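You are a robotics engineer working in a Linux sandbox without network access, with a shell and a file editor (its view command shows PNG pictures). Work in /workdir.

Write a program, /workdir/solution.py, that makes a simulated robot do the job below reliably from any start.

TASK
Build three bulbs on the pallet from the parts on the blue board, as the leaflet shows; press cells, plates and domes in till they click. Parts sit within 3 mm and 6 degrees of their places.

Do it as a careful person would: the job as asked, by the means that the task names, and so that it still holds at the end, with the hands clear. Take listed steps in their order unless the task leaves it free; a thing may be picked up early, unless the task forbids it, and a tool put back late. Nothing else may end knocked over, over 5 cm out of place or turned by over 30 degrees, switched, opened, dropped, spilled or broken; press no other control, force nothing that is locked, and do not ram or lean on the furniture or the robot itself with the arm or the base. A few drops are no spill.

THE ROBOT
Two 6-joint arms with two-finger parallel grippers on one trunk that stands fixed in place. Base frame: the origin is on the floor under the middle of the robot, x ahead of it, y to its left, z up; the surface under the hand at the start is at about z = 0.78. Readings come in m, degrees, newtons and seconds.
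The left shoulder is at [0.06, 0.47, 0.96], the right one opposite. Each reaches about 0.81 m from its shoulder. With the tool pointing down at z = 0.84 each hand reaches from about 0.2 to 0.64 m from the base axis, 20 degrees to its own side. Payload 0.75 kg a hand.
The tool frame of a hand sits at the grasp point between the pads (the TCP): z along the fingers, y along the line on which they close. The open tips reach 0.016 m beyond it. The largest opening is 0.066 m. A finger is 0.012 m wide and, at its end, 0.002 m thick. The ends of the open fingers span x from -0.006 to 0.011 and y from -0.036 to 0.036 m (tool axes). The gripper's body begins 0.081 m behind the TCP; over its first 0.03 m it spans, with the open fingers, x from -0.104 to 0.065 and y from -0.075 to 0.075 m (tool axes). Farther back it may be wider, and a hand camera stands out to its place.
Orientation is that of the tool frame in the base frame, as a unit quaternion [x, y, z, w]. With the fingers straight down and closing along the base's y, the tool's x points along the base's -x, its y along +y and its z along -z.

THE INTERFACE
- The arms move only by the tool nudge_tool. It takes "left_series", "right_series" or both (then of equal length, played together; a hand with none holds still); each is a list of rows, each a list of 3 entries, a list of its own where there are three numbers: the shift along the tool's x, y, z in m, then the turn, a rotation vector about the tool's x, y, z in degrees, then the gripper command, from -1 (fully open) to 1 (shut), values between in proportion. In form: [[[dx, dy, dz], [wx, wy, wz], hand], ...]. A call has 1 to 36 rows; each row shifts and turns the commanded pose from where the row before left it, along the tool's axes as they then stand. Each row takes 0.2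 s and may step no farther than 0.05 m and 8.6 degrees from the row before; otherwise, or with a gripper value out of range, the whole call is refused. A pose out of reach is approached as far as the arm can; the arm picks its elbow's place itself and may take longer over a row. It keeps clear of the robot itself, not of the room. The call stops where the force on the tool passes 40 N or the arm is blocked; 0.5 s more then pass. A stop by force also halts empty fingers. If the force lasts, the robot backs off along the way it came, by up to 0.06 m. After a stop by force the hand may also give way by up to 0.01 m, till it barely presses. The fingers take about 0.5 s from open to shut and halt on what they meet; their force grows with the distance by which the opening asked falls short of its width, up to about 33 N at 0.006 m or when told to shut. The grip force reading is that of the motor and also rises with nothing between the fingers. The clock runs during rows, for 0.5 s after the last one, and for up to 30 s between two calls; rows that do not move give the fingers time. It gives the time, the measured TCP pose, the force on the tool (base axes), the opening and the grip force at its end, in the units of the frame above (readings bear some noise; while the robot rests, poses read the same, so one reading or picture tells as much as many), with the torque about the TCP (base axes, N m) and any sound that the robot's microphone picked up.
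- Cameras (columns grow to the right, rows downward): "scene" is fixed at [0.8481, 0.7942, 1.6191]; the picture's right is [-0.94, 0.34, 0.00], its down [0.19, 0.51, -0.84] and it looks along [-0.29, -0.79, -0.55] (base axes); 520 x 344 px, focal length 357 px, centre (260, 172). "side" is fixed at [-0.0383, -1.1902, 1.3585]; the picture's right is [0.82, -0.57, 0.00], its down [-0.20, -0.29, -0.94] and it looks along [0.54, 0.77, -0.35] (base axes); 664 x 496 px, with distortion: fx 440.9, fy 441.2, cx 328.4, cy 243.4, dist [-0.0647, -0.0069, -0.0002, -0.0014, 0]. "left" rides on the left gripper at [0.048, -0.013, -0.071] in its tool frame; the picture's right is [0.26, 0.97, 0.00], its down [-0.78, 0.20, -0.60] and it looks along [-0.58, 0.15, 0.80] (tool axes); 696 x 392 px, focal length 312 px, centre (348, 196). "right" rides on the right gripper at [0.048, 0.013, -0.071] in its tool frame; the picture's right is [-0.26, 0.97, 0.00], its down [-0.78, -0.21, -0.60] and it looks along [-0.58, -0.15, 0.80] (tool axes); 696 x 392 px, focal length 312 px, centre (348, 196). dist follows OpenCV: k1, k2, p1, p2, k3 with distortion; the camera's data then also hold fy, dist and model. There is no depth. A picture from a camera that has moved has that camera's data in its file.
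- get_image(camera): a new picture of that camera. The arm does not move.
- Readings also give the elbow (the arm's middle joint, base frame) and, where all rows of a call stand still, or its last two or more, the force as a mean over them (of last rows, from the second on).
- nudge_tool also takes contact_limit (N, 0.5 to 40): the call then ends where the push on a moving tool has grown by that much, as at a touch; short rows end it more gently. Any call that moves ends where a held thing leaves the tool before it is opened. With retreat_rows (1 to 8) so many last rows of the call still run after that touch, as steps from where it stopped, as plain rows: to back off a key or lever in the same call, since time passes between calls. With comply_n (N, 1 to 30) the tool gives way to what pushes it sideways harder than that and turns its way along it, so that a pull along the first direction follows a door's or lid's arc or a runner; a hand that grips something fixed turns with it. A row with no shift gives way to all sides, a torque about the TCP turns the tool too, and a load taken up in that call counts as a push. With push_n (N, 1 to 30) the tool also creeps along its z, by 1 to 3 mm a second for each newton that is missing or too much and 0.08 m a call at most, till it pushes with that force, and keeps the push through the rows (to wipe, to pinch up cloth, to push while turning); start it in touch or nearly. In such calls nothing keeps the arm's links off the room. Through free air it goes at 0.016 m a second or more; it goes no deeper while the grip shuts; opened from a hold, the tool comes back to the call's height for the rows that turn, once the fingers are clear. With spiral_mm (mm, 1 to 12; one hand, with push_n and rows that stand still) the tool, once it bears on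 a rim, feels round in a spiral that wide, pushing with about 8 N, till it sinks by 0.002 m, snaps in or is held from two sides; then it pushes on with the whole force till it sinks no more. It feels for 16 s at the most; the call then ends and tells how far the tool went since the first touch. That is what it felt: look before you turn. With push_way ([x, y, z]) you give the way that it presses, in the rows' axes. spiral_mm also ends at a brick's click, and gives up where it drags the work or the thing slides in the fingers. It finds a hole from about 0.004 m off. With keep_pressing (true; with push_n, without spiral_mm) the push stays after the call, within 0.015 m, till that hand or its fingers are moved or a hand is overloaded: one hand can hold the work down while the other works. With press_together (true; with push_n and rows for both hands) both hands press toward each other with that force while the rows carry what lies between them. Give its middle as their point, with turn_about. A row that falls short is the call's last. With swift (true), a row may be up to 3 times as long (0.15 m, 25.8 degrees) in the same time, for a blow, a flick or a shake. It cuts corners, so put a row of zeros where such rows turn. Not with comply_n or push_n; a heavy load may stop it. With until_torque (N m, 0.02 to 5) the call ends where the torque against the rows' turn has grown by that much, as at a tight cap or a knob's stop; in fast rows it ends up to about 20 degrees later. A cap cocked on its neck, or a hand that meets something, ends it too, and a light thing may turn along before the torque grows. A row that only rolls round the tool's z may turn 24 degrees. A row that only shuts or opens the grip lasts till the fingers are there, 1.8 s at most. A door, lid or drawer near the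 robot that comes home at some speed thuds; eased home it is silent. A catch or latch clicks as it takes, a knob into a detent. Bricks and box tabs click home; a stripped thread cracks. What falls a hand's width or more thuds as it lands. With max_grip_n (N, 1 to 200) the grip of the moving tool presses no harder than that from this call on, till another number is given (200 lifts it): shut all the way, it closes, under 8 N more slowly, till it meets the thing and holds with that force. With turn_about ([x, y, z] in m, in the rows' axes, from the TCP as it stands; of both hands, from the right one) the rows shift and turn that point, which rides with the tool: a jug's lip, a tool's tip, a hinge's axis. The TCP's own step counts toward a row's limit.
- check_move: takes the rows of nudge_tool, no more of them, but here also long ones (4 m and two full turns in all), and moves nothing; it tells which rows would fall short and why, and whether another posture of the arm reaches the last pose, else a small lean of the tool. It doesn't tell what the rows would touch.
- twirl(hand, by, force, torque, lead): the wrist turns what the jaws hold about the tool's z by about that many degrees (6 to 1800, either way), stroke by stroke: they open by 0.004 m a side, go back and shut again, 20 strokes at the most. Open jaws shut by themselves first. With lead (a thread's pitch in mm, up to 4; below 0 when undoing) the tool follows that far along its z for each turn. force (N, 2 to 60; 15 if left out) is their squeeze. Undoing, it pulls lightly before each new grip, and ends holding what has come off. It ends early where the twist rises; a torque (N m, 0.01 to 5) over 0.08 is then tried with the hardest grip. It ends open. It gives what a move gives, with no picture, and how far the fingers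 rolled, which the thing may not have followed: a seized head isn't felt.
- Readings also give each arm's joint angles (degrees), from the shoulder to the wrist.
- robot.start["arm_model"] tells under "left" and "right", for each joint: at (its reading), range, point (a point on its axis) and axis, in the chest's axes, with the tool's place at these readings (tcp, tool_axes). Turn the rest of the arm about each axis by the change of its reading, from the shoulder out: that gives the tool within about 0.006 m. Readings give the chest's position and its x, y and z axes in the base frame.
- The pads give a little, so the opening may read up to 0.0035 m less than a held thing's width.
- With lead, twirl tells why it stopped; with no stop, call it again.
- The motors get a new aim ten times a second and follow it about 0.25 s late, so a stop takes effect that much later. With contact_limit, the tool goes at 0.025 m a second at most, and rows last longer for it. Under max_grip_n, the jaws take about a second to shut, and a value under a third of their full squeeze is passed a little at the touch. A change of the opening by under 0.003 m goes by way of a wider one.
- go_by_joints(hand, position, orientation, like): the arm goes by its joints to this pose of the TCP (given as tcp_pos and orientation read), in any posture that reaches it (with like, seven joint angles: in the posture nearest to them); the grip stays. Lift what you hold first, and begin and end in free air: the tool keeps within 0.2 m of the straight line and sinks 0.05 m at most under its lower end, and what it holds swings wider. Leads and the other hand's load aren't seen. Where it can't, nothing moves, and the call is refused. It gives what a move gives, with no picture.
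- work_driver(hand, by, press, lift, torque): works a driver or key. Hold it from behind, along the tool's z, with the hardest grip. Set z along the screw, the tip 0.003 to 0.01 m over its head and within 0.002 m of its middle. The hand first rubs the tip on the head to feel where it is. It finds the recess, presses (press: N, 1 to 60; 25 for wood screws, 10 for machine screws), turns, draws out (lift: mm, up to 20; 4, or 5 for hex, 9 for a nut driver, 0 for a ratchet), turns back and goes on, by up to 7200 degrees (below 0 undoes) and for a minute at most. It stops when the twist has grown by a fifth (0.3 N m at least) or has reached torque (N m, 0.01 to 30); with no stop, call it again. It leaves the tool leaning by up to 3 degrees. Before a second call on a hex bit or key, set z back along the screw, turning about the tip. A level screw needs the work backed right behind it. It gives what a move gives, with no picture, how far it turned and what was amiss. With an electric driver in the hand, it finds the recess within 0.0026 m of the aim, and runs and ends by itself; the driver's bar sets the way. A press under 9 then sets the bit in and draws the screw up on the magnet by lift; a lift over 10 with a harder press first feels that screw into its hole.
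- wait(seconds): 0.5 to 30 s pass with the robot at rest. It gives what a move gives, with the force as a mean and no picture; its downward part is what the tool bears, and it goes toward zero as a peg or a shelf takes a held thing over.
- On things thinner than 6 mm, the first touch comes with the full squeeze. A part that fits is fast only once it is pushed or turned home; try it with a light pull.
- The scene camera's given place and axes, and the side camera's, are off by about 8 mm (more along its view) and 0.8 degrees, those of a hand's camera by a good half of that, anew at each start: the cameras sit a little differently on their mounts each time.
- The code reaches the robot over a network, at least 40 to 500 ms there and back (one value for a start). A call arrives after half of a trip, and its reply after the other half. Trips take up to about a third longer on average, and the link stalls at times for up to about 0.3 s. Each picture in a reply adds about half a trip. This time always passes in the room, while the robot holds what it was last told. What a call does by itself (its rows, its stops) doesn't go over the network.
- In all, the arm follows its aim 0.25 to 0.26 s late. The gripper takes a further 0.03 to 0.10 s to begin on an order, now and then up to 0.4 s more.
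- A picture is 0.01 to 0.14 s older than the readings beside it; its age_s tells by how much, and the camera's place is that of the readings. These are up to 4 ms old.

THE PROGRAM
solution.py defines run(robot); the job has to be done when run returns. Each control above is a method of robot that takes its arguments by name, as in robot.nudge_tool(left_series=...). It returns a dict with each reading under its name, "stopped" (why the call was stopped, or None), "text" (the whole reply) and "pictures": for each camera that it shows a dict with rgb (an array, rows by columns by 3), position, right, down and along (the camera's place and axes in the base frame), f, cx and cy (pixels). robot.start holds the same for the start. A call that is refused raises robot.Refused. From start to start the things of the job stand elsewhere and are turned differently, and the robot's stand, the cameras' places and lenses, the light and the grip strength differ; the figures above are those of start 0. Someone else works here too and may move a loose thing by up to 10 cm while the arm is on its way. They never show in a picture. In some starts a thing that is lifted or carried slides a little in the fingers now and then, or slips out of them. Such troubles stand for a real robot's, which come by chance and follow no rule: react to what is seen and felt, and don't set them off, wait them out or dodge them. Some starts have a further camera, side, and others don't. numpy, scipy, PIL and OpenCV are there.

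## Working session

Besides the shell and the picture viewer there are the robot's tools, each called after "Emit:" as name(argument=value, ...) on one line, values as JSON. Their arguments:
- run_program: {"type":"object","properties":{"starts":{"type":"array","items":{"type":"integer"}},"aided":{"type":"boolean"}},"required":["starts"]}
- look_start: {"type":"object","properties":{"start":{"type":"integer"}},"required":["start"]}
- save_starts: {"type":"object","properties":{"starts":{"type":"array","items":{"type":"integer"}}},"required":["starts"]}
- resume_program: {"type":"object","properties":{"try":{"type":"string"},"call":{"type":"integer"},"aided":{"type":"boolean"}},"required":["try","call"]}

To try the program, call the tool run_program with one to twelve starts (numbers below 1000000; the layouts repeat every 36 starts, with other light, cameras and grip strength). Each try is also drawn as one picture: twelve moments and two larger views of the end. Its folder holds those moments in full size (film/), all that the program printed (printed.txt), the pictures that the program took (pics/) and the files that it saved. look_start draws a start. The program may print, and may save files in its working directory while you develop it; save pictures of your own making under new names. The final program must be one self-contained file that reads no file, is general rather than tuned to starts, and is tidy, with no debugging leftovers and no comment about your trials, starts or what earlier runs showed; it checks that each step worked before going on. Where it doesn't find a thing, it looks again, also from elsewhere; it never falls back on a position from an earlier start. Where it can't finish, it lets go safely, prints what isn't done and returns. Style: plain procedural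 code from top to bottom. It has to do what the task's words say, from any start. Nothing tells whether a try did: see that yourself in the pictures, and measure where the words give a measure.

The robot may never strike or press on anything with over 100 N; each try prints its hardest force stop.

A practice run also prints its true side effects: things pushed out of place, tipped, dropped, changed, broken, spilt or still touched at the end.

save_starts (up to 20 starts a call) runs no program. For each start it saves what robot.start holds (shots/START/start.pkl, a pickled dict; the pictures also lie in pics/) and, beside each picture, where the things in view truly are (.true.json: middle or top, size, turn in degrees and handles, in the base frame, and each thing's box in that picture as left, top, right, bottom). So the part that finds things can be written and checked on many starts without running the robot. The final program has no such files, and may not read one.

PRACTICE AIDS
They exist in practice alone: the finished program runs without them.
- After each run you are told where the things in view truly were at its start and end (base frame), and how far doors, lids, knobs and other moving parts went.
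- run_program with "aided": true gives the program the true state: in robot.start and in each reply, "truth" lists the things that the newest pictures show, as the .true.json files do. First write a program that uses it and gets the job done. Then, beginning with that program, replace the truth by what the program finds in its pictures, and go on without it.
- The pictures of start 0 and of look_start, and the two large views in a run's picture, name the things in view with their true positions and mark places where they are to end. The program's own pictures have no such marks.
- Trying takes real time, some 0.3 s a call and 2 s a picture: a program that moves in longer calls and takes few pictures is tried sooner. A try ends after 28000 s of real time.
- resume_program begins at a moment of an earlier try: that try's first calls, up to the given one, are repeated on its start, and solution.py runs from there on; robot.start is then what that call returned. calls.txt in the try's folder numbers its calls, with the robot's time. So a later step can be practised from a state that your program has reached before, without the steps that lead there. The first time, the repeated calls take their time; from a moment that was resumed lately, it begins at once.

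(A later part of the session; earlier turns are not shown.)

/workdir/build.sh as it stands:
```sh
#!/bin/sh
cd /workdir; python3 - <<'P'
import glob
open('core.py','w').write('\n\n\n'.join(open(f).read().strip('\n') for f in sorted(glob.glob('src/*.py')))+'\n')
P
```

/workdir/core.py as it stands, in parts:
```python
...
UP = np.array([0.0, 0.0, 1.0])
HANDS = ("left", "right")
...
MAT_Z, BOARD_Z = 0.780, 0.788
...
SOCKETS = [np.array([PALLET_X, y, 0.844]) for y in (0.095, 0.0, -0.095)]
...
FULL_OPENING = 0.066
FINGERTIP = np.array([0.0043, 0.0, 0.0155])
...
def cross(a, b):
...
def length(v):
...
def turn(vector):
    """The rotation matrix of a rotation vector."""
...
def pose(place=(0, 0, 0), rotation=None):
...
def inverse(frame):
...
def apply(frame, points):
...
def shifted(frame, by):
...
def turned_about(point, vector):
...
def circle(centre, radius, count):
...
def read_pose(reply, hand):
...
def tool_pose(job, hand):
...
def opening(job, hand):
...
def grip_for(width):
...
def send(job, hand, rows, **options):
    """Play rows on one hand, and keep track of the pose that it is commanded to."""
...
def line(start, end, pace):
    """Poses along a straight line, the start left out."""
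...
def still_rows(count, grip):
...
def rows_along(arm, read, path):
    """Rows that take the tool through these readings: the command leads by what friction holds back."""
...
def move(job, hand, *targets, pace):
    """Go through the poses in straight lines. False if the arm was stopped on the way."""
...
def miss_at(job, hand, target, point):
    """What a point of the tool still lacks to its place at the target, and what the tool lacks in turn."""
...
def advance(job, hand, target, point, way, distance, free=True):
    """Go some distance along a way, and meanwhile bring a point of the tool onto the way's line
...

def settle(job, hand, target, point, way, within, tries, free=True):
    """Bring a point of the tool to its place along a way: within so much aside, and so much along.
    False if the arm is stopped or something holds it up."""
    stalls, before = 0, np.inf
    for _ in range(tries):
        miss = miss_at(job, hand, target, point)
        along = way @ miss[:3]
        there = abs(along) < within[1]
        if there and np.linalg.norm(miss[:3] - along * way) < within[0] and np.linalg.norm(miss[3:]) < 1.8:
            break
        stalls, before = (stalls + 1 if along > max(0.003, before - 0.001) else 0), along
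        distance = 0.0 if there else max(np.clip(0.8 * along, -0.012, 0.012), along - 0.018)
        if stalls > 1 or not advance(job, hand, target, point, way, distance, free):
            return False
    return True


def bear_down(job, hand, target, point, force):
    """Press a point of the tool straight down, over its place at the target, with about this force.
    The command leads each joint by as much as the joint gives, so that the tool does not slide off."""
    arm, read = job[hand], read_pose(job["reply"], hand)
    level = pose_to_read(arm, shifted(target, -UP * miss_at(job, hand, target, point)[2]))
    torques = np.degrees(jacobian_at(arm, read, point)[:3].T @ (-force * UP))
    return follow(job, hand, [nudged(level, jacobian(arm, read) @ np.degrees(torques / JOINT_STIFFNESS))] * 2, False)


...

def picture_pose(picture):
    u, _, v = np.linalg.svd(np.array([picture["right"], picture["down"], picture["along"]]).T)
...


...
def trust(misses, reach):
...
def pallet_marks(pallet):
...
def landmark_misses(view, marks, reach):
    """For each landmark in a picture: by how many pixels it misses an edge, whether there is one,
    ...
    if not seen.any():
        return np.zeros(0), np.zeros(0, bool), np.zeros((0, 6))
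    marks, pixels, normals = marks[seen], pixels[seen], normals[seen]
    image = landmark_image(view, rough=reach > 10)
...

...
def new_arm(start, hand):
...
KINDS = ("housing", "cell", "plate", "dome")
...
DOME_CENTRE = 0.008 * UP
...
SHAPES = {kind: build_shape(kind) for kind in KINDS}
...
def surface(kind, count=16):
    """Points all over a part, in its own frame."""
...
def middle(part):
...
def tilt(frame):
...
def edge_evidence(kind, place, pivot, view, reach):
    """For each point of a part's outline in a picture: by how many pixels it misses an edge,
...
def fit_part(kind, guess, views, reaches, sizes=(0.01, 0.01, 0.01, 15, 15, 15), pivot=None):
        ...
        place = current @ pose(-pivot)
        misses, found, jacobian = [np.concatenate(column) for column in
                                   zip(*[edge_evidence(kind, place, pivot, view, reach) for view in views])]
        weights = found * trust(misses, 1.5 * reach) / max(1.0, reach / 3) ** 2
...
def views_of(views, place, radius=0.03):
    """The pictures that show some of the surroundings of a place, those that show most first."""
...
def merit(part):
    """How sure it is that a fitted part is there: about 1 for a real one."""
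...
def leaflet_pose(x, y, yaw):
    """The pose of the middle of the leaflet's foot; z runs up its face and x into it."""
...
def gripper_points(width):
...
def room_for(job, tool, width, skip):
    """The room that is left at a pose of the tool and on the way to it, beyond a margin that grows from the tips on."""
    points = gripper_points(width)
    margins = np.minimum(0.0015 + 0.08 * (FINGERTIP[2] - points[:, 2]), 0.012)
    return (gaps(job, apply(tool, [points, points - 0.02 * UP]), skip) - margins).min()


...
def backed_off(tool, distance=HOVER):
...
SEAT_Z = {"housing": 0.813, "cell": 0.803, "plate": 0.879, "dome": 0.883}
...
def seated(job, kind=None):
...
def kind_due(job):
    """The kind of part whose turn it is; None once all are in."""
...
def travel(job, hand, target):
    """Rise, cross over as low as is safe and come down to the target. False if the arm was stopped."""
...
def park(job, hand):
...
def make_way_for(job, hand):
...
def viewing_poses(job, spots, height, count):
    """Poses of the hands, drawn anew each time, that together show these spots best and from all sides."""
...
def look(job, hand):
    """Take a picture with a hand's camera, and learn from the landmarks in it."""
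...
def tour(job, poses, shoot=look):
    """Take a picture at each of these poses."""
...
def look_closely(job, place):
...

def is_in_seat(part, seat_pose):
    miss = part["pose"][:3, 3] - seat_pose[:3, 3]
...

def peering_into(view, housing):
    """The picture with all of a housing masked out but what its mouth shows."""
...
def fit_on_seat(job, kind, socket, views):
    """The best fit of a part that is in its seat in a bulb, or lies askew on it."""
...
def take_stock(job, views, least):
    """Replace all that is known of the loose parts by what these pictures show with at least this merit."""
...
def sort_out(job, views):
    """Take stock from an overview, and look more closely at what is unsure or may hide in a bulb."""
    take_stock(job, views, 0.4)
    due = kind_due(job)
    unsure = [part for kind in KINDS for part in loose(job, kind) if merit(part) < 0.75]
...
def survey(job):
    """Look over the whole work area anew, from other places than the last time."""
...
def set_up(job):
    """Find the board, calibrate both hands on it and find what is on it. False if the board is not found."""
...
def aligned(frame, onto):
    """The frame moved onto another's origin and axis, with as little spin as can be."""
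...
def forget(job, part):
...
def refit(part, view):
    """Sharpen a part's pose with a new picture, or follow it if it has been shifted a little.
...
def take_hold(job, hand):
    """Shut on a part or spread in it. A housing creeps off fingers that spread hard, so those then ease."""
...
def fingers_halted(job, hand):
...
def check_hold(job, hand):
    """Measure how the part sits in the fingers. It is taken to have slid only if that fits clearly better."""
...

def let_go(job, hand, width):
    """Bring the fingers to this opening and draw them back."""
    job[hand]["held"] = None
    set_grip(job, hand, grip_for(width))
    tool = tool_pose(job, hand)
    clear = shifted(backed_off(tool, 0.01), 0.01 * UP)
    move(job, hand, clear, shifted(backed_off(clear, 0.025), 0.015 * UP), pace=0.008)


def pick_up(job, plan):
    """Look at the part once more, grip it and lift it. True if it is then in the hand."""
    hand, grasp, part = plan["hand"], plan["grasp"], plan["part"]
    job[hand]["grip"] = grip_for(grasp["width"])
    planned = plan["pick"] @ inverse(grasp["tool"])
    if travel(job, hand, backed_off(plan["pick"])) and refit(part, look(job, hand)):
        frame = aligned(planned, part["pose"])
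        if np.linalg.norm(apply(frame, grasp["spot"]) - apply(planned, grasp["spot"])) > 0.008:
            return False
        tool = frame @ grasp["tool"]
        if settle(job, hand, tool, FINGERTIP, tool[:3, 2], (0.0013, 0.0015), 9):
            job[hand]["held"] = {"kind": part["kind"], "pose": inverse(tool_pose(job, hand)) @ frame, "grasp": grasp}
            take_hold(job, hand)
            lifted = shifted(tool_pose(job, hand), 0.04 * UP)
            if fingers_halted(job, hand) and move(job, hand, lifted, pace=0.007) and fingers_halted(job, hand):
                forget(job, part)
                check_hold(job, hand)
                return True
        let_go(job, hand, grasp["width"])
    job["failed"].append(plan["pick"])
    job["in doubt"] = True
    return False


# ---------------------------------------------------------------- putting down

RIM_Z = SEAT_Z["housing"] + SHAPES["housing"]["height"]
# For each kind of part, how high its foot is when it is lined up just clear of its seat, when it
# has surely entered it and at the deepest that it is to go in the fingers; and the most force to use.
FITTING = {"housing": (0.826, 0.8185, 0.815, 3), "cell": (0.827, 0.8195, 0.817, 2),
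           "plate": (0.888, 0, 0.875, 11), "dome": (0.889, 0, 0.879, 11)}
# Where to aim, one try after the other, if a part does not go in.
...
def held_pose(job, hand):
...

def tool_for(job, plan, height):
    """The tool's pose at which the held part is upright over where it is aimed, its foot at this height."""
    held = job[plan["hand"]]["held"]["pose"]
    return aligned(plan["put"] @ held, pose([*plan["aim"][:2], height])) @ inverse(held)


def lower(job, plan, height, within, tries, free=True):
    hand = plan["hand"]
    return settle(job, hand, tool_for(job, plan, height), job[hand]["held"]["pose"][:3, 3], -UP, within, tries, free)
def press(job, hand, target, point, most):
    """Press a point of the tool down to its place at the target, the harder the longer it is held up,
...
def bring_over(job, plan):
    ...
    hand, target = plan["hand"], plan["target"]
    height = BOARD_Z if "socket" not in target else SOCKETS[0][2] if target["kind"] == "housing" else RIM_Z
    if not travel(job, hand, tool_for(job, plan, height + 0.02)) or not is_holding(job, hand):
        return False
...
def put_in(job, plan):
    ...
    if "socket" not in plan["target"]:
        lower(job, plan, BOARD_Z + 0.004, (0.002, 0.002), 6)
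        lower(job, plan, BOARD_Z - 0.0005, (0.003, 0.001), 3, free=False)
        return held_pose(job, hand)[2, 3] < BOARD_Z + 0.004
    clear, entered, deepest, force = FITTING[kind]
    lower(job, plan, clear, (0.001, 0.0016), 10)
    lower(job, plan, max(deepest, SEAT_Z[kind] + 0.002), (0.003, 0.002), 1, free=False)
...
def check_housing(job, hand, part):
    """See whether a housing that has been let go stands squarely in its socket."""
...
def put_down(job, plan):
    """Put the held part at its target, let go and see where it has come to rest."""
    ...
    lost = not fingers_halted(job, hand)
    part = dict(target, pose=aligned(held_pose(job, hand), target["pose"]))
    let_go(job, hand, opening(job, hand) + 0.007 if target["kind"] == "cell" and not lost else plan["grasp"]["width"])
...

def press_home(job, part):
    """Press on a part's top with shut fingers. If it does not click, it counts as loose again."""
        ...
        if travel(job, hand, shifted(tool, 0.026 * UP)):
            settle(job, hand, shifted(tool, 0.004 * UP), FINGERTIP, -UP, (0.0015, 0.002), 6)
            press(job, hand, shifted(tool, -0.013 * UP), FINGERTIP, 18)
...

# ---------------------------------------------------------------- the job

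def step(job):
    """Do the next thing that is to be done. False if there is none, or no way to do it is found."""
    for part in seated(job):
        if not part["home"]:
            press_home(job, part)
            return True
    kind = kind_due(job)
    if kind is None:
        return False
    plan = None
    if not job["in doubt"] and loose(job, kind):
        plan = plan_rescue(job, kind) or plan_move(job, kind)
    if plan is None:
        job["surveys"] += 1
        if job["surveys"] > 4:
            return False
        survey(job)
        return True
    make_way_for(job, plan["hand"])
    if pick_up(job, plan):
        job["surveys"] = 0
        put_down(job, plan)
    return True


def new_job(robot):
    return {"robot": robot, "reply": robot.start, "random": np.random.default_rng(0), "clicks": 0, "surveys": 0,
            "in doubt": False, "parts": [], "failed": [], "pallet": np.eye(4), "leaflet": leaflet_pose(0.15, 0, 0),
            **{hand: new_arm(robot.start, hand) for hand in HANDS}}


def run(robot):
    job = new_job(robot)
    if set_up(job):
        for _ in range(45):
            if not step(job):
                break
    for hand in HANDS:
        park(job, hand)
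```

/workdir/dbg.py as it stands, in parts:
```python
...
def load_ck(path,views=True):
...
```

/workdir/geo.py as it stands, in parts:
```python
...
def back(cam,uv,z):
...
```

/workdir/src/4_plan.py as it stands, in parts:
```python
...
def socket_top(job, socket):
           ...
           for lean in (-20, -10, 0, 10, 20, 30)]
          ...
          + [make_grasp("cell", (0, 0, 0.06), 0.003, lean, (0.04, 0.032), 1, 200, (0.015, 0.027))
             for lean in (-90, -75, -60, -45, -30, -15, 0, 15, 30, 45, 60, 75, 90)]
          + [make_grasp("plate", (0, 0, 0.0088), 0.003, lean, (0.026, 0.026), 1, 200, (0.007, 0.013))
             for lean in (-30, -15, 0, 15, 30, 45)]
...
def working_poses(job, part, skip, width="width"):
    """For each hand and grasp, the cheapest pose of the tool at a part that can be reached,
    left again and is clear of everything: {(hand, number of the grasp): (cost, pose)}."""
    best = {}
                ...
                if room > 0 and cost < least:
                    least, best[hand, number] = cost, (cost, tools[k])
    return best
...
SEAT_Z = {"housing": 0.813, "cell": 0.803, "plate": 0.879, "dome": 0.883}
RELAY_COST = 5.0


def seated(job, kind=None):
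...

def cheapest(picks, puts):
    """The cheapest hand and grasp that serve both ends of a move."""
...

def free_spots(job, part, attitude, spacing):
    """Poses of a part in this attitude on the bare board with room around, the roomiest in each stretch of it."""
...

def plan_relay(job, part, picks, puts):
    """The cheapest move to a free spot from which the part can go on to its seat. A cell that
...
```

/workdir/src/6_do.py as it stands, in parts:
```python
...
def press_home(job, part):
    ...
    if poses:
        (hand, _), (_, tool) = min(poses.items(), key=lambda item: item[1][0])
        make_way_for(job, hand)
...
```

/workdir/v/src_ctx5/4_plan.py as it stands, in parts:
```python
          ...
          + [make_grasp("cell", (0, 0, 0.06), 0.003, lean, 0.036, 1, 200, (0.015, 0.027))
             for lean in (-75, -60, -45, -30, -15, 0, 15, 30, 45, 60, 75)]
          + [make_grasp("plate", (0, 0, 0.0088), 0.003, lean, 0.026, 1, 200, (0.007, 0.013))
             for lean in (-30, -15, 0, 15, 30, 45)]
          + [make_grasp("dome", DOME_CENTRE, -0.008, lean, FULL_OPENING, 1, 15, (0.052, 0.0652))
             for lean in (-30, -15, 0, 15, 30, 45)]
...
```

```bash
cd /workdir; python3 - <<'E'
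p='/workdir/src/4_plan.py';s=open(p).read()
s=s.replace('''             for lean in (-90, -75, -60, -45, -30, -15, 0, 15, 30, 45, 60, 75, 90)]
''','''             for lean in (-75, -60, -45, -30, -15, 0, 15, 30, 45, 60, 75)]
          + [make_grasp("cell", (0, 0, height), 0.003, lean, (0.036, 0.032), 1, 200, (0.015, 0.027))
             for height in (0.012, 0.036, 0.056) for lean in (-88, 88)]
''')
open(p,'w').write(s)
E
./build.sh; cat > t.py <<'E'
from off import *
import time
for r,n in (('034_start114',224),('034_start134',224)):
    job=dbg.load_ck('/workdir/runs/%s/ck_%d.pkl'%(r,n),False)
    c=loose(job,'cell')[0]
    f=lambda P:{(k[0][0],int(GRASPS[k[1]]['spot'][2]*1000),GRASPS[k[1]]['lean']):round(float(v[0]),1) for k,v in P.items()}
    picks=working_poses(job,c,[c]);puts=seat_poses(job,'cell',open_sockets(job,'cell')[0])
    print('picks',f(picks));print('puts',f(puts))
    for yaw in range(0,360,30):
        t0=time.time();S=free_spots(job,c,pose(rotation=turn([0,0,yaw])@turn([0,92,0])),.12);t1=time.time()
        o=[]
        for sp in S:
            th=working_poses(job,sp,[c]);o.append('%s %.0f+%.0f'%((sp['pose'][:2,3]*1000).round(),cheapest(picks,th)['cost'],cheapest(th,puts)['cost']))
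        print(yaw,'%.1f %.1f'%(t1-t0,time.time()-t1),' | '.join(o))
E
python3 t.py
```

```text
picks {('l', 12, -88): 9.3}
puts {('r', 60, -30): 2.3, ('r', 60, -15): 1.3, ('r', 60, 0): 0.9, ('r', 60, 15): 0.6, ('r', 60, 30): 1.2}
0 0.2 0.5 [-100.0  360.0] 11+inf | [-10.0 264.0] 11+inf | [-120.0  216.0] 11+inf | [-60.0  24.0] inf+inf | [  40.0 -156.0] inf+inf
30 0.1 0.2 [-120.0  324.0] 11+inf | [-30.0 228.0] 11+inf | [-50.0   0.0] inf+inf
60 0.2 0.3 [-20.0 216.0] 11+inf | [-110.0  300.0] 11+inf | [-40.0  12.0] inf+inf
90 0.2 0.4 [ -0.0 180.0] 11+inf | [ -0.0 300.0] 10+inf | [-20.0  48.0] inf+inf | [-20.0 -84.0] inf+inf
120 0.2 0.4 [ 10.0 180.0] 11+inf | [ 10.0 300.0] 10+inf | [-10.0 -24.0] inf+inf | [  -0.0 -144.0] inf+inf
150 0.1 0.5 [ -0.0 324.0] 10+inf | [ 10.0 204.0] 10+inf | [120.0 252.0] 13+inf | [-0.0  0.0] inf+inf | [  10.0 -120.0] inf+inf
180 0.1 0.5 [ -0.0 360.0] 10+inf | [110.0 264.0] 11+inf | [-30.0 228.0] 10+inf | [10.0 24.0] inf+inf | [ 120.0 -156.0] inf+inf
210 0.1 0.4 [-50.0 360.0] 11+inf | [ 30.0 264.0] 11+inf | [ -0.0 -48.0] inf+inf | [ -0.0 108.0] inf+inf
240 0.1 0.5 [ 20.0 276.0] 11+inf | [-70.0 360.0] 11+inf | [-10.0  72.0] inf+inf | [ -0.0 -48.0] inf+inf
270 0.2 0.6 [ -0.0 252.0] 12+inf | [-100.0  360.0] 12+inf | [-20.0 108.0] inf+inf | [-20.0 -24.0] inf+inf | [100.0 324.0] 13+inf
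300 0.2 0.3 [-30.0 240.0] inf+inf | [-30.0 360.0] 14+inf | [-40.0  24.0] inf+inf
330 0.1 0.4 [-60.0 360.0] 14+inf | [-40.0 228.0] 13+inf | [-50.0 -60.0] inf+inf | [-50.0  84.0] inf+inf
picks {('l', 12, -88): 3.7, ('l', 12, 88): 4.4, ('l', 36, -88): 3.8, ('l', 36, 88): 4.4, ('l', 56, -88): 4.1, ('l', 56, 88): 4.6}
puts {('l', 60, -30): 6.0, ('r', 60, -30): 4.1, ('r', 60, -15): 2.3, ('r', 60, 0): 4.3, ('r', 60, 15): 0.9, ('l', 60, 30): 3.2, ('r', 60, 30): 2.1}
0 0.2 0.6 [-90.0 360.0] 5+inf | [-10.0 264.0] 5+inf | [-70.0  12.0] inf+inf | [-120.0  216.0] 5+inf | [ -40.0 -156.0] inf+inf | [-100.0 -276.0] inf+inf
30 0.1 0.4 [-30.0 228.0] 5+inf | [-110.0  324.0] 5+inf | [-60.0  12.0] inf+inf | [-100.0 -192.0] inf+inf
60 0.2 0.5 [-20.0 216.0] 5+inf | [-110.0  300.0] 5+inf | [-50.0   0.0] inf+inf | [ -40.0 -168.0] inf+inf | [-110.0 -312.0] inf+inf
90 0.2 0.6 [ -0.0 180.0] 5+inf | [ -0.0 300.0] 5+inf | [-20.0 -12.0] inf+inf | [ -20.0 -168.0] inf+inf | [-100.0 -312.0] inf+inf | [-100.0  108.0] 5+inf
120 0.2 0.4 [ 10.0 180.0] 5+inf | [ 10.0 300.0] 5+inf | [-10.0 -36.0] inf+inf | [  10.0 -180.0] inf+inf
150 0.2 0.5 [ -0.0 324.0] 5+inf | [ 10.0 204.0] 5+inf | [120.0 252.0] 5+inf | [ -0.0 -12.0] inf+inf | [  20.0 -180.0] inf+inf
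180 0.2 0.5 [ -0.0 360.0] 5+inf | [110.0 264.0] 5+inf | [-30.0 228.0] 5+inf | [-0.0 12.0] inf+inf | [  20.0 -168.0] inf+inf | [ -40.0 -276.0] inf+inf
210 0.1 0.5 [-50.0 360.0] 5+inf | [ 30.0 264.0] 5+inf | [-0.0 48.0] inf+inf | [  40.0 -156.0] inf+inf
240 0.2 0.5 [ 20.0 276.0] 5+inf | [-70.0 360.0] 5+inf | [-10.0  60.0] inf+inf | [ -10.0 -120.0] inf+inf | [  -0.0 -240.0] inf+inf
270 0.2 0.6 [ -0.0 252.0] 6+inf | [-100.0  360.0] 6+inf | [-20.0 108.0] inf+inf | [-20.0 -48.0] inf+inf | [100.0 324.0] 6+inf | [-100.0 -240.0] inf+inf
300 0.2 0.6 [-30.0 240.0] inf+inf | [-30.0 360.0] 5+inf | [-40.0  24.0] inf+inf | [ -30.0 -108.0] inf+inf | [-110.0 -228.0] inf+inf
330 0.1 0.5 [-60.0 360.0] 5+inf | [-40.0 228.0] 6+inf | [-60.0  12.0] inf+inf | [ -30.0 -144.0] inf+inf | [-120.0 -240.0] inf+inf
```

```bash
cd /workdir; python3 - <<'E'
p='/workdir/src/4_plan.py';s=open(p).read()
s=s.replace('''{(hand, number of the grasp): (cost, pose)}."""''','''{(hand, number of the grasp): (cost, pose, part)}."""''')
s=s.replace("least, best[hand, number] = cost, (cost, tools[k])","least, best[hand, number] = cost, (cost, tools[k], part)")
a=s.index('def cheapest');b=s.index('def free_spots')
s=s[:a]+'''def least_cost(poses):
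    return min([cost for cost, _, _ in poses.values()], default=np.inf)


def cheapest(picks, puts):
    """The cheapest hand and grasp that serve both ends of a move."""
    moves = [{"cost": picks[key][0] + puts[key][0], "hand": key[0], "grasp": GRASPS[key[1]], "pick": picks[key][1],
              "part": picks[key][2], "put": puts[key][1], "target": puts[key][2]} for key in picks if key in puts]
    return min(moves, key=lambda option: option["cost"], default={"cost": np.inf})


'''+s[b:]
a=s.index('def plan_relay')
s=s[:a]+'''def relay_poses(job, part, spots, puts):
    """The poses in which to leave a part at one of these spots; their cost includes taking it on from there."""
    best = {}
    for spot in spots:
        there = working_poses(job, spot, [part])
        onward = cheapest(there, puts)["cost"] + 3 * max(1 - spot["room"] / 0.015, 0) + RELAY_COST
        for key, (cost, tool, _) in there.items():
            if cost + onward < best.get(key, (np.inf,))[0]:
                best[key] = (cost + onward, tool, spot)
    return best


def plan_relay(job, part, picks, puts):
    """The cheapest move to a free spot from which the part can go on to its seat. One that lies
    and is hard to stand up where it is, is first laid down elsewhere."""
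    stands = relay_poses(job, part, free_spots(job, part, np.eye(4), 0.055), puts)
    plans = [cheapest(picks, stands)]
    if plans[0]["cost"] > 4 * RELAY_COST and part["kind"] in LYING_TILT and tilt(part["pose"]) > 30:
        attitudes = [pose(rotation=turn([0, 0, yaw]) @ turn([0, LYING_TILT[part["kind"]], 0])) for yaw in range(0, 360, 30)]
        spots = [spot for attitude in attitudes for spot in free_spots(job, part, attitude, 0.12)]
        plans.append(cheapest(picks, relay_poses(job, part, spots, stands)))
    return min(plans, key=lambda plan: plan["cost"])


def plan_move(job, kind):
    """The next move that brings a part of this kind into or nearer to its seat; the hardest seat comes first."""
    parts, sockets = loose(job, kind), open_sockets(job, kind)
    parts, sockets = next(((squatters(job, kind, socket), [socket]) for socket in sockets
                           if squatters(job, kind, socket)), (parts, sockets))
    picks = [working_poses(job, part, [part]) for part in parts]
    puts = [seat_poses(job, kind, socket) for socket in sockets]
    direct = [[cheapest(pick, put) for put in puts] for pick in picks]
    pairs = zip(*linear_sum_assignment([[min(option["cost"], 15) for option in row] for row in direct]))
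    for i, j in sorted(pairs, key=lambda pair: -least_cost(puts[pair[1]])):
        best = dict(direct[i][j], target=seat(job, kind, sockets[j]))
        if best["cost"] > RELAY_COST + 4 and picks[i] and puts[j]:
            best = min(best, plan_relay(job, parts[i], picks[i], puts[j]), key=lambda option: option["cost"])
        if best["cost"] < np.inf:
            return best
    return None


def plan_rescue(job, kind):
    """A move that fetches a later part from where the seated parts of this kind would shut it in."""
    others = [part for part in job["parts"] if "socket" in part or part["kind"] != kind]
    later = dict(job, parts=others + [seat(job, kind, socket) for socket in open_sockets(job, kind)])
    for part in others:
        if "socket" in part or length(middle(part) - socket_top(job, 1)) > 0.25:
            continue
        now = working_poses(job, part, [part])
        if least_cost(working_poses(later, part, [part])) > least_cost(now) + 4:
            crowded = dict(later, parts=later["parts"] + loose(job, kind))
            plan = plan_relay(crowded, part, now, seat_poses(later, part["kind"], 1))
            if plan["cost"] < np.inf:
                return plan
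    return None
'''
s=s.replace('RELAY_COST = 5.0\n','RELAY_COST = 5.0\nLYING_TILT = {"housing": 73, "cell": 92}\n')
open(p,'w').write(s)
p='/workdir/src/6_do.py';s=open(p).read()
s=s.replace("(hand, _), (_, tool) = min(","(hand, _), (_, tool, _) = min(")
open(p,'w').write(s)
E
./build.sh; export OMP_NUM_THREADS=1 OPENBLAS_NUM_THREADS=1; time python3 pl.py 034_start114:48 034_start134:48 031_start73:44 034_start112:48 031_start99:42 031_start101:40 
```

```text
 6 034_start114 17s: Hl>0 L30 c3 | Hr>2 L20 c6 | Hr>1 L30 c2 | Cl>0 L30 c4 | Cl t92>(-110,300 lying) L-88 c26 | Cl t92>(-20,84) L60 c14 | Cr>2 L15 c1 | Cr>1 L30 c7 | Pr>0 L15 c0 | Pr>2 L0 c0 | Pr>1 L0 c0 | Dr>0 L15 c0 | Dr>1 L0 c0 | Dr>2 L-15 c1
26 034_start134 21s: Hln t80>0 L65 c6 | Hr>1 L30 c2 | Hl>(-20,84) L30 c6 | Hr>2 L0 c0 | Cl t92>(-20,216 lying) L-88 c21 | Cl t92>(-30,144) L60 c14 | Cr>0 L15 c1 | Cr>1 L15 c1 | Cr>2 L0 c0 | Pr>0 L15 c1 | Pr>1 L0 c0 | Pr>2 L-15 c0 | Dr>0 L15 c1 | Dr>1 L0 c0 | Dr>2 L0 c0
 1 031_start73 9s: Hl>0 L20 c1 | Hl>1 L30 c3 | Hln t65>(-30,-83) L65 c16 | Hr>2 L0 c0 | Cl>0 L15 c1 | Cr>1 L30 c2 | Cr>2 L15 c1 | Pl>0 L30 c2 | Pr>1 L15 c0 | Pr>2 L0 c0 | Dr>0 L30 c2 | Dr>1 L15 c1 | Dr>2 L0 c0
 4 034_start112 15s: Cr t41>(0,-348) L-60 c13 | Hl>0 L30 c3 | Hln t73>(19,180) L65 c12 | Hr>2 L20 c1 | Hrn t73>1 L75 c11 | Cr>0 L30 c2 | Cr>1 L30 c2 | Cr>2 L0 c0 | Pr>0 L15 c1 | Pr>1 L0 c0 | Pr>2 L0 c0 | Dr>0 L15 c0 | Dr>1 L0 c0 | Dr>2 L0 c0
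27 031_start99 13s: Cr t40>(-90,-179) L75 c17 | Hln t72>0 L65 c7 | Hl>(-20,144) L30 c11 | Hr>1 L30 c1 | Hl>(-90,240) L0 c8 | Hr>2 L30 c3 | Cl>(-30,144) L30 c9 | Cr>0 L30 c4 | Cr>1 L15 c1 | Cr>2 L15 c1 | Pr>0 L30 c2 | Pr>1 L15 c2 | Pr>2 L15 c1 | Dr>0 L30 c2 | Dr>1 L15 c1 | Dr>2 L15 c0
29 031_start101 13s: Hl>(-20,144) L30 c11 | Hl>(-90,24) L30 c17 | Hr>0 L30 c2 | Hr>1 L30 c3 | Hr>2 L10 c0 | Cl>(-90,240) L0 c9 | Cl t85>(-30,144) L-45 c13 | Cr>0 L30 c4 | Cr>1 L30 c5 | Cr>2 L15 c1 | Pr>0 L30 c2 | Pr>1 L15 c1 | Pr>2 L15 c1 | Dr>0 L30 c1 | Dr>1 L15 c1 | Dr>2 L15 c1
real	0m49.554s
user	1m25.964s
sys	0m2.294s
```

```bash
cd /workdir; cat > t.py <<'E'
import glob,re,numpy as np,collections
D=collections.defaultdict(list);M=collections.defaultdict(list)
for f in glob.glob('runs/034_*/log.txt'):
    L=open(f).read().split('\n');key=None
    for i,l in enumerate(L):
        if 'PLAN' in l: key=(l.split()[2],l.split()[3],int(re.search(r'lean (-?\d+)',l).group(1)));first=True
        if l.startswith('    grip') and key and first: D[key].append(float(l.split()[1]));first=False
        if l.startswith('    hold') and key:
            m=re.search(r'merit ([\d.]+) seen (\d+).*err \[(.*?)\] tilt ([\d.]+)/(\d+)',l)
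            if m: M[key[:2]].append([float(m.group(1)),int(m.group(2))]+[float(a) for a in m.group(3).split()]+[float(m.group(4))-float(m.group(5))])
for k in sorted(D): print(k,sorted(D[k]))
np.set_printoptions(precision=2,suppress=True,linewidth=150)
for k in M:
    A=np.array(M[k]);print(k,len(A),'merit pct',np.percentile(A[:,0],[0,5,25,50]),'lat err pct',np.percentile(np.hypot(A[:,2],A[:,3]),[50,90,100]),'z',np.percentile(A[:,4],[0,10,50,90,100]),'tilt',np.percentile(A[:,5],[0,10,50,90,100]))
E
python3 t.py; X="look pic" W=200 ./lg 034_start130 300 | tail -42
```

```text
('cell', 'w36', -60) [17.0, 22.0, 22.6]
('cell', 'w36', 0) [17.1, 17.2, 22.6]
('cell', 'w36', 15) [0.0, 16.7, 16.9, 17.0, 17.0, 17.0, 17.0, 17.0, 17.1, 17.2, 21.3, 22.2]
('cell', 'w36', 30) [16.8, 16.9, 17.0, 17.0, 17.0, 17.0, 17.0, 17.1, 17.2, 20.9, 21.1, 22.3]
('cell', 'w36', 45) [21.7]
('cell', 'w36', 75) [22.2]
('dome', 'w66', -30) [59.8]
('dome', 'w66', 0) [60.1, 60.1, 60.4, 61.1, 61.2]
('dome', 'w66', 15) [60.0, 60.1, 60.6, 60.7, 61.2]
('dome', 'w66', 30) [59.8, 60.0, 60.6, 60.7, 61.4]
('dome', 'w66', 45) [59.7, 60.8]
('housing', 'w2', -20) [44.8]
('housing', 'w2', 0) [34.5, 34.8, 34.8, 35.0, 35.4, 35.4, 35.7, 35.9, 35.9, 35.9, 36.0, 36.0, 36.0, 36.2, 36.4, 36.6, 36.6, 36.9, 37.1, 37.4, 37.7, 38.1]
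('housing', 'w2', 10) [36.7, 36.8, 36.9, 37.2, 37.8, 40.3]
('housing', 'w2', 20) [33.1, 33.9, 34.6, 34.7, 35.1, 36.7, 36.7, 37.1, 37.2, 37.6, 37.9, 39.4]
('housing', 'w2', 30) [30.7, 31.5, 31.6, 32.2, 32.7, 32.8, 32.9, 33.5, 33.6, 34.2, 34.2, 34.3, 34.4, 34.7, 35.1, 35.2, 35.4, 35.5, 35.6, 36.1, 36.1]
('housing', 'w64', 65) [37.9, 43.7]
('housing', 'w64', 75) [47.6, 48.9]
('plate', 'w26', -15) [9.0]
('plate', 'w26', 0) [9.0, 9.0, 9.0, 9.0]
('plate', 'w26', 15) [8.9, 8.9, 9.0, 9.0, 9.0, 9.0, 9.0, 9.0]
('plate', 'w26', 30) [8.9, 8.9, 9.0, 9.0]
('plate', 'w26', 45) [8.8, 8.8]
('housing', 'w2') 148 merit pct [0.2  0.51 0.65 0.69] lat err pct [ 1.05  1.99 10.92] z [-3.6 -0.9  0.1  1.2 10.3] tilt [-5.1  -0.8   0.05  0.9   2.6 ]
('cell', 'w36') 78 merit pct [0.46 0.53 0.66 0.86] lat err pct [1.27 2.13 2.64] z [-3.3  -0.5   0.25  0.93  3.7 ] tilt [-3.2  -0.73 -0.2   0.6   1.8 ]
('plate', 'w26') 39 merit pct [0.52 0.57 0.61 0.63] lat err pct [0.99 1.74 3.4 ] z [-0.5  -0.32  0.1   0.96  6.3 ] tilt [-1.8  -0.76  0.4   1.36  1.8 ]
('dome', 'w66') 47 merit pct [0.36 0.4  0.48 0.52] lat err pct [1.48 2.17 3.42] z [-1.2  -0.8  -0.1   0.74  1.2 ] tilt [-3.5  -2.2  -0.6   0.44  2.4 ]
('housing', 'w64') 8 merit pct [0.13 0.14 0.2  0.26] lat err pct [ 1.72  7.7  15.63] z [-13.1   -6.87   0.25   1.25   2.3 ] tilt [-4.1  -1.58 -0.3   2.    4.8 ]
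STEP call 385 t 869 cpu 175
  PLAN right dome w66 lean 30 cost 2.5 from [ 130.9 -383.4  784.7] t8 to 0 wrist [406.8 -30.8  38.0  81.4] [549.8   5.1  48.5 -10.1]
    refit dome True merit 1.09 moved [-0.1 -0.2  0.1 -0.1  0.1  0.0] foot [ 130.8 -383.6  784.8] err [-0.5  0.3  1.3] tilt 7.6/8 foot 778
    trace 10.6,-13.1,-40.6 8.4,-8.3,-14.3 2.1,-1.4,-4.5 -1.1,-0.9,-2.3 -0.8,0.5,-0.3
    settle True 4 calls miss [-0.8  0.5 -0.3 -0.1  0.1 -0.2] z 800.5
    grip 60.6
    hold pic 68 merit 0.62 seen 75 open 60.6 moved [-1.5  0.4  1.5  0.1 -0.3 -0.0] err [ 1.4 -1.1 -0.0] tilt 6.9/8 foot 818
  picked True
    hold pic 69 merit 0.48 seen 74 open 60.6 moved [ 0.1 -0.1 -0.0  0.0 -0.2 -0.0] err [0.9 0.8 1.2] tilt 1.1/4 foot 904
    trace -0.3,3.9,-17.6 0.3,1.2,-7.0 1.1,-0.3,-0.9 1.4,-0.9,0.6 0.2,1.3,0.8 0.2,1.4,1.0 1.9,0.9,3.1 -0.7,0.2,1.0
    settle True 7 calls miss [-0.6 -0.5  1.0 -0.2  0.1  0.1] z 888.0
    trace -0.7,0.2,-3.0 -1.1,-0.5,-2.4
    settle True 1 calls miss [-0.2 -1.2 -2.4 -0.3  0.3 -0.1] z 887.4
    bear 2.0 miss [ 2.1 -0.5 -5.8] F [-3.3  0.1  0.6]
    bear 2.0 miss [ 0.5 -0.1 -5.2] F [-0.6 -0.3  1.3]
    bear 3.1 miss [ 0.7 -0.3 -4.0] F [ 2.2 -0.2  4.9]
    bear 3.1 miss [ 0.6 -0.0 -4.0] F [-3.3  0.5  2.8]
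      call 410 nudge_tool {} stopped: None heard: snap
    bear 4.805000000000001 miss [ 0.9 -2.4 -3.6] F [-2.0  0.4  5.6]
  PUT dome aim [0.0 0.0] True foot [-2.5  0.7 -0.4] open 60.5
STEP call 412 t 924 cpu 177
  PLAN right dome w66 lean 0 cost 0.5 from [ -22.8 -395.6  785.8] t9 to 2 wrist [304.0  14.9  39.4  30.6] [529.0  -0.0  77.4  -4.4]
      NEW white housing [ 59.0  98.0 855.0] tilt 9 yaw 71.0
      NEW light plate [ 61.0 104.0 892.0] tilt 9 yaw -96.0
      NEW opal dome [ 62.0 107.0 908.0] tilt 9 yaw -129.0
    refit dome True merit 1.05 moved [-0.0 -0.3 -0.0 -1.0  0.1  0.0] foot [ -22.8 -395.9  785.7] err [-0.1  1.0  1.1] tilt 8.5/10 foot 778
    trace 4.2,5.0,-40.9 -0.1,-2.6,-19.1 -0.1,-0.9,-8.7 -0.4,0.1,-1.6 0.9,-1.0,0.7
    settle True 4 calls miss [ 0.8 -1.0  0.7 -0.4  0.4 -0.4] z 800.9
    grip 61.1
    hold pic 71 merit 0.54 seen 65 open 61.1 moved [-0.8 -0.1  0.7 -0.0 -0.0 -0.0] err [ 0.2  0.1 -0.3] tilt 8.0/9 foot 818
  picked True
    hold pic 72 merit 0.53 seen 66 open 61.1 moved [-0.2 -0.1  0.2  0.0 -0.0 -0.0] err [-0.0 -0.6 -0.4] tilt 1.3/1 foot 911
    trace 0.2,8.7,-22.0 0.0,3.4,-9.3 -0.1,0.2,-2.7 0.7,-0.0,-0.8
    settle True 3 calls miss [ 0.6  0.4 -0.8 -0.5  0.1  0.0] z 889.8
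    trace 0.7,-0.0,-4.8 1.3,-0.6,-0.4
    settle True 1 calls miss [ 1.3  0.3 -0.4 -0.3 -0.0  0.0] z 885.4
    bear 2.0 miss [ 0.7  0.2 -4.0] F [-5.0 -0.3  0.3]
    bear 2.0 miss [ 0.5  0.2 -3.8] F [-3.4 -0.5  3.0]
      call 430 nudge_tool {} stopped: None heard: snap
    bear 3.1 miss [ 0.5  0.1 -3.0] F [-0.6 -0.7  5.6]
  PUT dome aim [0.0 0.0] True foot [-0.3 -0.4 -1.0] open 61.1
STEP call 432 t 969 cpu 178
```

```bash
cd /workdir; python3 - <<'E'
p='/workdir/src/1_base.py';s=open(p).read()
a=s.index('def settle');b=s.index('def bear_down')
s=s[:a]+'''def settle(job, hand, target, point, way, within, tries, free=True):
    """Bring a point of the tool to its place along a way: within so much aside, and so much along. It
    comes near only once it is in line. False if the arm is stopped, held up or not yet near the place."""
    arm, lag = job[hand], 0.0
    bias, miss = arm["bias"], miss_at(job, hand, target, point)
    for _ in range(tries):
        along = way @ miss[:3]
        aside, there = length(miss[:3] - along * way), abs(along) < within[1]
        if there and aside < within[0] and length(miss[3:]) < 1.8:
            break
        distance = 0.0 if there else max(np.clip(0.8 * along, -0.012, 0.012), along - 0.018)
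        distance = min(distance, max(along - 6 * (aside - 0.002), 0))
        went = advance(job, hand, target, point, way, distance, free)
        miss = miss_at(job, hand, target, point)
        lag = max(lag + min(distance, 0.012) - (along - way @ miss[:3]), 0)
        if not went or lag > 0.008:
            arm["bias"] = bias
            return False
        bias = arm["bias"] if lag < 0.003 else bias
    return length(miss[:3]) < 0.006


'''+s[b:]
open(p,'w').write(s)

p='/workdir/src/3_parts.py';s=open(p).read()
s=s.replace('''        misses, found, jacobian = [np.concatenate(column) for column in
                                   zip(*[edge_evidence(kind, place, pivot, view, reach) for view in views])]''','''        evidence = [NO_EVIDENCE] + [edge_evidence(kind, place, pivot, view, reach) for view in views]
        misses, found, jacobian = map(np.concatenate, zip(*evidence))''')
s=s.replace("        return np.zeros(0), np.zeros(0, bool), np.zeros((0, 6))\n","        return NO_EVIDENCE\n")
open(p,'w').write(s)
p='/workdir/src/2_cam.py';s=open(p).read()
s=s.replace("        return np.zeros(0), np.zeros(0, bool), np.zeros((0, 6))\n","        return NO_EVIDENCE\n")
s=s.replace('''def picture_pose(picture):''','''NO_EVIDENCE = np.zeros(0), np.zeros(0, bool), np.zeros((0, 6))


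def picture_pose(picture):''')
open(p,'w').write(s)

p='/workdir/src/4_plan.py';s=open(p).read()
s=s.replace('''    """The room that is left at a pose of the tool and on the way to it, beyond a margin that grows from the tips on."""
    points = gripper_points(width)
    margins = np.minimum(0.0015 + 0.08 * (FINGERTIP[2] - points[:, 2]), 0.012)
''','''    """The room that is left at a pose of the tool and on the way to it, beyond a margin that grows
    from the tips on. The margin shrinks if one survey after the other has found no way to go on."""
    points = gripper_points(width)
    margins = np.minimum(0.0015 + 0.08 * (FINGERTIP[2] - points[:, 2]), 0.012) / max(job["surveys"], 1)
''')
open(p,'w').write(s)

p='/workdir/src/5_go.py';s=open(p).read()
a=s.index('def is_in_seat');b=s.index('def peering_into')
s=s[:a]+'''def follow_pallet(job, views):
    """Measure where the pallet stands on the board; what is seated on it has moved along."""
    pallet = job["pallet"]
    for reach in (9, 6, 4, 2):
        centre, normal, pull = apply(pallet, SOCKETS[1]), np.diag([4e4, 4e4, 0.1]), np.zeros(3)
        for view in views_of(views, centre, 0.1):
            misses, found, jacobian = landmark_misses(view, pallet_marks(pallet), reach)
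            swing = np.r_[np.radians(cross(UP, view["frame"][:3, 3] - centre)), UP]
            jacobian, weights = np.c_[jacobian[:, :2], jacobian @ swing], found * trust(misses, reach)
            normal, pull = normal + jacobian.T @ (weights[:, None] * jacobian), pull + jacobian.T @ (weights * misses)
        x, y, yaw = np.linalg.solve(normal, pull)
        pallet = shifted(turned_about(centre, yaw * UP) @ pallet, [x, y, 0])
    for part in seated(job):
        part["pose"] = pallet @ inverse(job["pallet"]) @ part["pose"]
    job["pallet"] = pallet


def is_in_seat(part, seat_pose):
    """A dome is nearly a ball, so only its centre counts."""
    point, lean = (DOME_CENTRE, 0) if part["kind"] == "dome" else (np.zeros(3), tilt(part["pose"]))
    miss = apply(part["pose"], point) - apply(seat_pose, point)
    return length(miss[:2]) < 0.004 and abs(miss[2]) < 0.004 and lean < 6


'''+s[b:]
s=s.replace('''    take_stock(job, views, 0.4)
''','''    follow_pallet(job, views)
    take_stock(job, views, 0.4)
''')
open(p,'w').write(s)

p='/workdir/src/6_do.py';s=open(p).read()
a=s.index('def let_go');b=s.index('# ---------------------------------------------------------------- putting down')
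s=s[:a]+'''def let_go(job, hand, width):
    """Stop pushing, bring the fingers to this opening and draw them back."""
    arm, read = job[hand], read_pose(job["reply"], hand)
    arm.update(held=None, slack=np.zeros(6))
    send(job, hand, rows_along(arm, read, [read]) + still_rows(2, arm["grip"]) + still_rows(3, grip_for(width)))
    clear = shifted(backed_off(tool_pose(job, hand), 0.01), 0.01 * UP)
    move(job, hand, clear, shifted(backed_off(clear, 0.025), 0.015 * UP), pace=0.008)


def grip_part(job, plan):
    """Bring the fingers round the part, where it was last seen, and take hold. True if they then halt on it."""
    hand, grasp, part = plan["hand"], plan["grasp"], plan["part"]
    tool = aligned(plan["pick"] @ inverse(grasp["tool"]), part["pose"]) @ grasp["tool"]
    if not settle(job, hand, tool, FINGERTIP, tool[:3, 2], (0.0013, 0.0015), 11):
        return False
    job[hand]["held"] = {"kind": part["kind"], "pose": inverse(tool_pose(job, hand)) @ part["pose"], "grasp": grasp}
    take_hold(job, hand)
    return fingers_halted(job, hand)


def lift(job, hand):
    """Lift what is held. A housing's neck tapers, so there the opening tells how far it has slid."""
    held = job[hand]["held"]
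    if not move(job, hand, shifted(tool_pose(job, hand), 0.04 * UP), pace=0.007) or not fingers_halted(job, hand):
        return False
    if held["kind"] == "housing" and held["grasp"]["grip"] > 0:
        height = np.interp(opening(job, hand) / 2 + 0.0005, *SHAPES["housing"]["corners"].T)
        held["pose"] = held["pose"] @ pose(UP * max(0.0465 - height, 0))
    return True


def pick_up(job, plan):
    """Look at the part once more, grip it and lift it. True if it is then in the hand."""
    hand, grasp, part = plan["hand"], plan["grasp"], plan["part"]
    job[hand]["grip"] = grip_for(grasp["width"])
    expected = apply(part["pose"], grasp["spot"][2] * UP)
    if travel(job, hand, backed_off(plan["pick"])) and refit(part, look(job, hand)):
        if length(apply(part["pose"], grasp["spot"][2] * UP) - expected) > 0.008:
            return False
        if grip_part(job, plan) and lift(job, hand):
            forget(job, part)
            check_hold(job, hand)
            return True
        let_go(job, hand, grasp["width"])
    job["failed"].append(plan["pick"])
    job["in doubt"] = True
    return False


'''+s[b:]
a=s.index('def tool_for');b=s.index('def lower')
s=s[:a]+'''def tool_for(job, plan, height):
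    """The tool's pose at which the held part stands as its target does, over where it is aimed and at this height."""
    held = job[plan["hand"]]["held"]["pose"]
    place = pose([*plan["aim"][:2], height], plan["target"]["pose"][:3, :3])
    return aligned(plan["put"] @ held, place) @ inverse(held)


'''+s[b:]
s=s.replace('''    height = BOARD_Z if "socket" not in target else SOCKETS[0][2] if target["kind"] == "housing" else RIM_Z
''','''    height = target["pose"][2, 3]
    if "socket" in target:
        height = SOCKETS[0][2] if target["kind"] == "housing" else RIM_Z
''')
s=s.replace('''        lower(job, plan, BOARD_Z + 0.004, (0.002, 0.002), 6)
        lower(job, plan, BOARD_Z - 0.0005, (0.003, 0.001), 3, free=False)
        return held_pose(job, hand)[2, 3] < BOARD_Z + 0.004
''','''        if lower(job, plan, plan["aim"][2] + 0.005, (0.002, 0.002), 8):
            lower(job, plan, plan["aim"][2] - 0.001, (0.003, 0.001), 3, free=False)
        return True
''')
s=s.replace("lower(job, plan, clear, (0.001, 0.0016), 10)","lower(job, plan, clear, (0.001, 0.0016), 11)")
s=s.replace("(0.0015, 0.002), 6)","(0.0015, 0.002), 7)")
a=s.index('    part = dict(target, pose=aligned(held_pose');b=s.index('def press_home')
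s=s[:a]+'''    part = dict(target, pose=aligned(held_pose(job, hand), target["pose"]), sided=plan["part"].get("sided"))
    in_housing = target["kind"] == "cell" and "socket" in target and not lost
    let_go(job, hand, opening(job, hand) + 0.007 if in_housing else plan["grasp"]["width"])
    part["home"] = job["clicks"] > clicks
    if lost and not part["home"]:
        job["in doubt"] = True
        return
    job["parts"].append(part)
    if "socket" in part:
        if part["kind"] == "housing":
            check_housing(job, hand, part)
    elif not refit(part, look(job, hand)):
        job["in doubt"] = not any(refit(part, view) for view in look_closely(job, middle(part)))


'''+s[b:]
s+='''

def straighten(job, dome, centre):
    """Take a bulb that sticks askew in its socket by its dome, whose centre is seen here, and stand it upright."""
    target = seat(job, "dome", dome["socket"])
    seen = {"kind": "dome", "pose": pose(centre - DOME_CENTRE)}
    plan = cheapest(*[working_poses(job, part, [dome]) for part in (seen, target)])
    if plan["cost"] == np.inf:
        return
    hand = plan["hand"]
    plan.update(put=plan["pick"], aim=target["pose"][:3, 3])
    make_way_for(job, hand)
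    job[hand]["grip"] = -1.0
    travel(job, hand, backed_off(plan["pick"]))
    look(job, hand)
    if grip_part(job, plan):
        lower(job, plan, held_pose(job, hand)[2, 3], (0.0015, 0.003), 5, free=False)
        press(job, hand, tool_for(job, plan, SEAT_Z["dome"] - 0.001), job[hand]["held"]["pose"][:3, 3], 5)
    let_go(job, hand, FULL_OPENING)
'''
open(p,'w').write(s)

open('/workdir/src/7_run.py','w').write('''# ---------------------------------------------------------------- the job

def step(job):
    """Do the next thing that is to be done. False if there is none, or no way to do it is found."""
    clicked = [part for part in seated(job) if part["home"] and part["kind"] != "housing"]
    if len(clicked) > max(job["clicks"], 0):
        clicked[-1]["home"] = False
    for part in seated(job):
        if not part["home"]:
            press_home(job, part)
            return True
    kind = kind_due(job)
    if kind is None:
        return False
    plan = None
    if not job["in doubt"] and loose(job, kind):
        plan = plan_rescue(job, kind) or plan_move(job, kind)
    if plan is None:
        job["surveys"] += 1
        if job["surveys"] > 4:
            return False
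        survey(job)
        return True
    make_way_for(job, plan["hand"])
    if pick_up(job, plan):
        job["surveys"] = 0
        put_down(job, plan)
    return True


def inspect(job):
    """Look at the finished bulbs and straighten those that stand askew. Gives the domes that are not seen in place."""
    doubtful = seated(job, "dome")
    for attempt in range(4):
        spots = np.vstack([circle(middle(dome), 0.03, 6) for dome in doubtful])
        views = tour(job, viewing_poses(job, spots, 0.2, 2 + len(doubtful)))
        fits = [(dome, fit_on_seat(job, "dome", dome["socket"], views)) for dome in doubtful]
        doubtful = [dome for dome, fit in fits if merit(fit) < 0.5 or "socket" not in fit]
        askew = [(dome, fit) for dome, fit in fits if merit(fit) > 0.5 and "socket" not in fit]
        if not doubtful or attempt == 3:
            break
        for dome, fit in askew:
            straighten(job, dome, apply(fit["pose"], DOME_CENTRE))
        doubtful = seated(job, "dome") if askew else doubtful
    return doubtful


def set_down_anywhere(job, hand):
    """Lower what a hand still holds till it rests on something, and let go."""
    held = job[hand]["held"]
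    drop = apply(held_pose(job, hand), surface(held["kind"]))[:, 2].min() - MAT_Z
    for down in np.arange(0, drop, 0.015):
        if not settle(job, hand, shifted(tool_pose(job, hand), -min(0.015, drop - down) * UP), FINGERTIP, -UP,
                      (0.01, 0.002), 3, free=False):
            break
    let_go(job, hand, held["grasp"]["release"])


def build(job):
    """Build the bulbs as far as can be. Gives what is not done."""
    if not set_up(job):
        return ["the board was not found"]
    for _ in range(60):
        if not step(job):
            break
    missing = [f"bulb {socket + 1} has no {kind} clicked in" for kind in KINDS for socket in range(3)
               if not any(part["socket"] == socket and part["home"] for part in seated(job, kind))]
    return missing or [f"bulb {dome['socket'] + 1} is not seen upright in its socket" for dome in inspect(job)]


def new_job(robot):
    return {"robot": robot, "reply": robot.start, "random": np.random.default_rng(0), "clicks": 0, "surveys": 0,
            "in doubt": False, "parts": [], "failed": [], "pallet": np.eye(4), "leaflet": leaflet_pose(0.15, 0, 0),
            **{hand: new_arm(robot.start, hand) for hand in HANDS}}


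def run(robot):
    job = new_job(robot)
    try:
        undone = build(job)
    except robot.Refused as refusal:
        undone = [f"the work was broken off, as a move was refused ({refusal})"]
    for hand in HANDS:
        if job[hand]["held"]:
            set_down_anywhere(job, hand)
        park(job, hand)
    print("Not done: " + "; ".join(undone) if undone else "All three bulbs are built.")
''')
E
./build.sh; python3 -m pyflakes core.py 2>&1 | head; cat > t.py <<'E'
from off import *
r='034_start109'
import glob
print(sorted(int(f.split('ck_')[1][:-4]) for f in glob.glob('/workdir/runs/'+r+'/ck_*.pkl')))
E
python3 t.py; grep -n -E "SURVEY|pallet" runs/034_start109/log.txt | head; grep -n -A3 SURVEY runs/034_start109/log.txt | head -8
```

```text
python3.13: No module named pyflakes
[76, 103, 131, 153, 186, 221, 262, 305, 347, 396, 438, 470, 501, 600, 632, 699, 732, 783, 821, 866, 930, 979, 1067, 1109, 1157, 1189, 1220, 1243, 1249, 1267, 1274, 1294, 1304, 1331, 1350, 1369, 1497, 1516, 1537]
108:      NEW bulb pallet [ 61.0   1.0 816.0] tilt 0 yaw -89.0
197:  SURVEY
232:  SURVEY
692:  SURVEY
197:  SURVEY
198-    onseat housing 2 views 6 merit 0.76 False [4.4 1.5 1.0] tilt 0.4 err [0.2 0.3 0.9] tilt 0.4/0 foot 813
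199-stock h [ 62 -94] t0 m0.76 | c [-40  45] t0 m1.05 | c [-22 159] t0 m0.98 | c [-131  158] t1 m0.88 | p [   0 -148] t0 m1.07 | p [ -76 -285] t12 m1.03 | p [ -54 -188] t11 m1.02 | d [  44 -420] t3 m1.08 | d [ -79 -385] t17 m1.08 | d [  62 -210] t0 m0.90
200-STEP call 347 t 985 cpu 207
--
232:  SURVEY
233-    onseat housing 2 views 6 merit 0.85 False [8.1 3.3 8.1] tilt 13.7 err [ 0.1 -0.5  0.0] tilt 13.7/14 foot 810
234-stock h [ 59 -96] t14 m0.85 | c [-40  45] t0 m1.04 | c [-22 159] t0 m1.04 | c [-131  159] t0 m0.82 | p [   0 -148] t0 m1.07 | p [ -76 -285] t11 m1.01 | p [ -54 -187] t11 m1.00 | d [ -79 -385] t16 m1.07 | d [  44 -420] t2 m1.05 | d [  62 -210] t0 m0.95
```

```bash
cd /workdir; sed -n '150,199p' runs/034_start109/log.txt | grep -E "look pic|STEP|SURVEY" | cut -c1-100 | sed -n '1,40p' | awk 'NR<5||/STEP|SURVEY/||NR>17'; grep -n "look pic" runs/034_start109/log.txt | awk -F: '$1>196&&$1<235' | head -3
```

```text
    look pic 62 call 256 marks (61, 114) shift [ 0.1 -0.0  0.0]
STEP call 262 t 712 cpu 151
    look pic 66 call 264 marks (39, 87) shift [ 0.0 -0.0  0.0]
    look pic 67 call 271 marks (27, 85) shift [ 0.2 -0.0  0.0]
STEP call 305 t 881 cpu 188
  SURVEY
202:    look pic 90 call 349 marks (57, 110) shift [-0.2 -0.0  0.0]
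207:    look pic 91 call 357 marks (23, 85) shift [0.1 0.0 0.0]
211:    look pic 92 call 361 marks (32, 91) shift [0.1 0.1 0.0]
```

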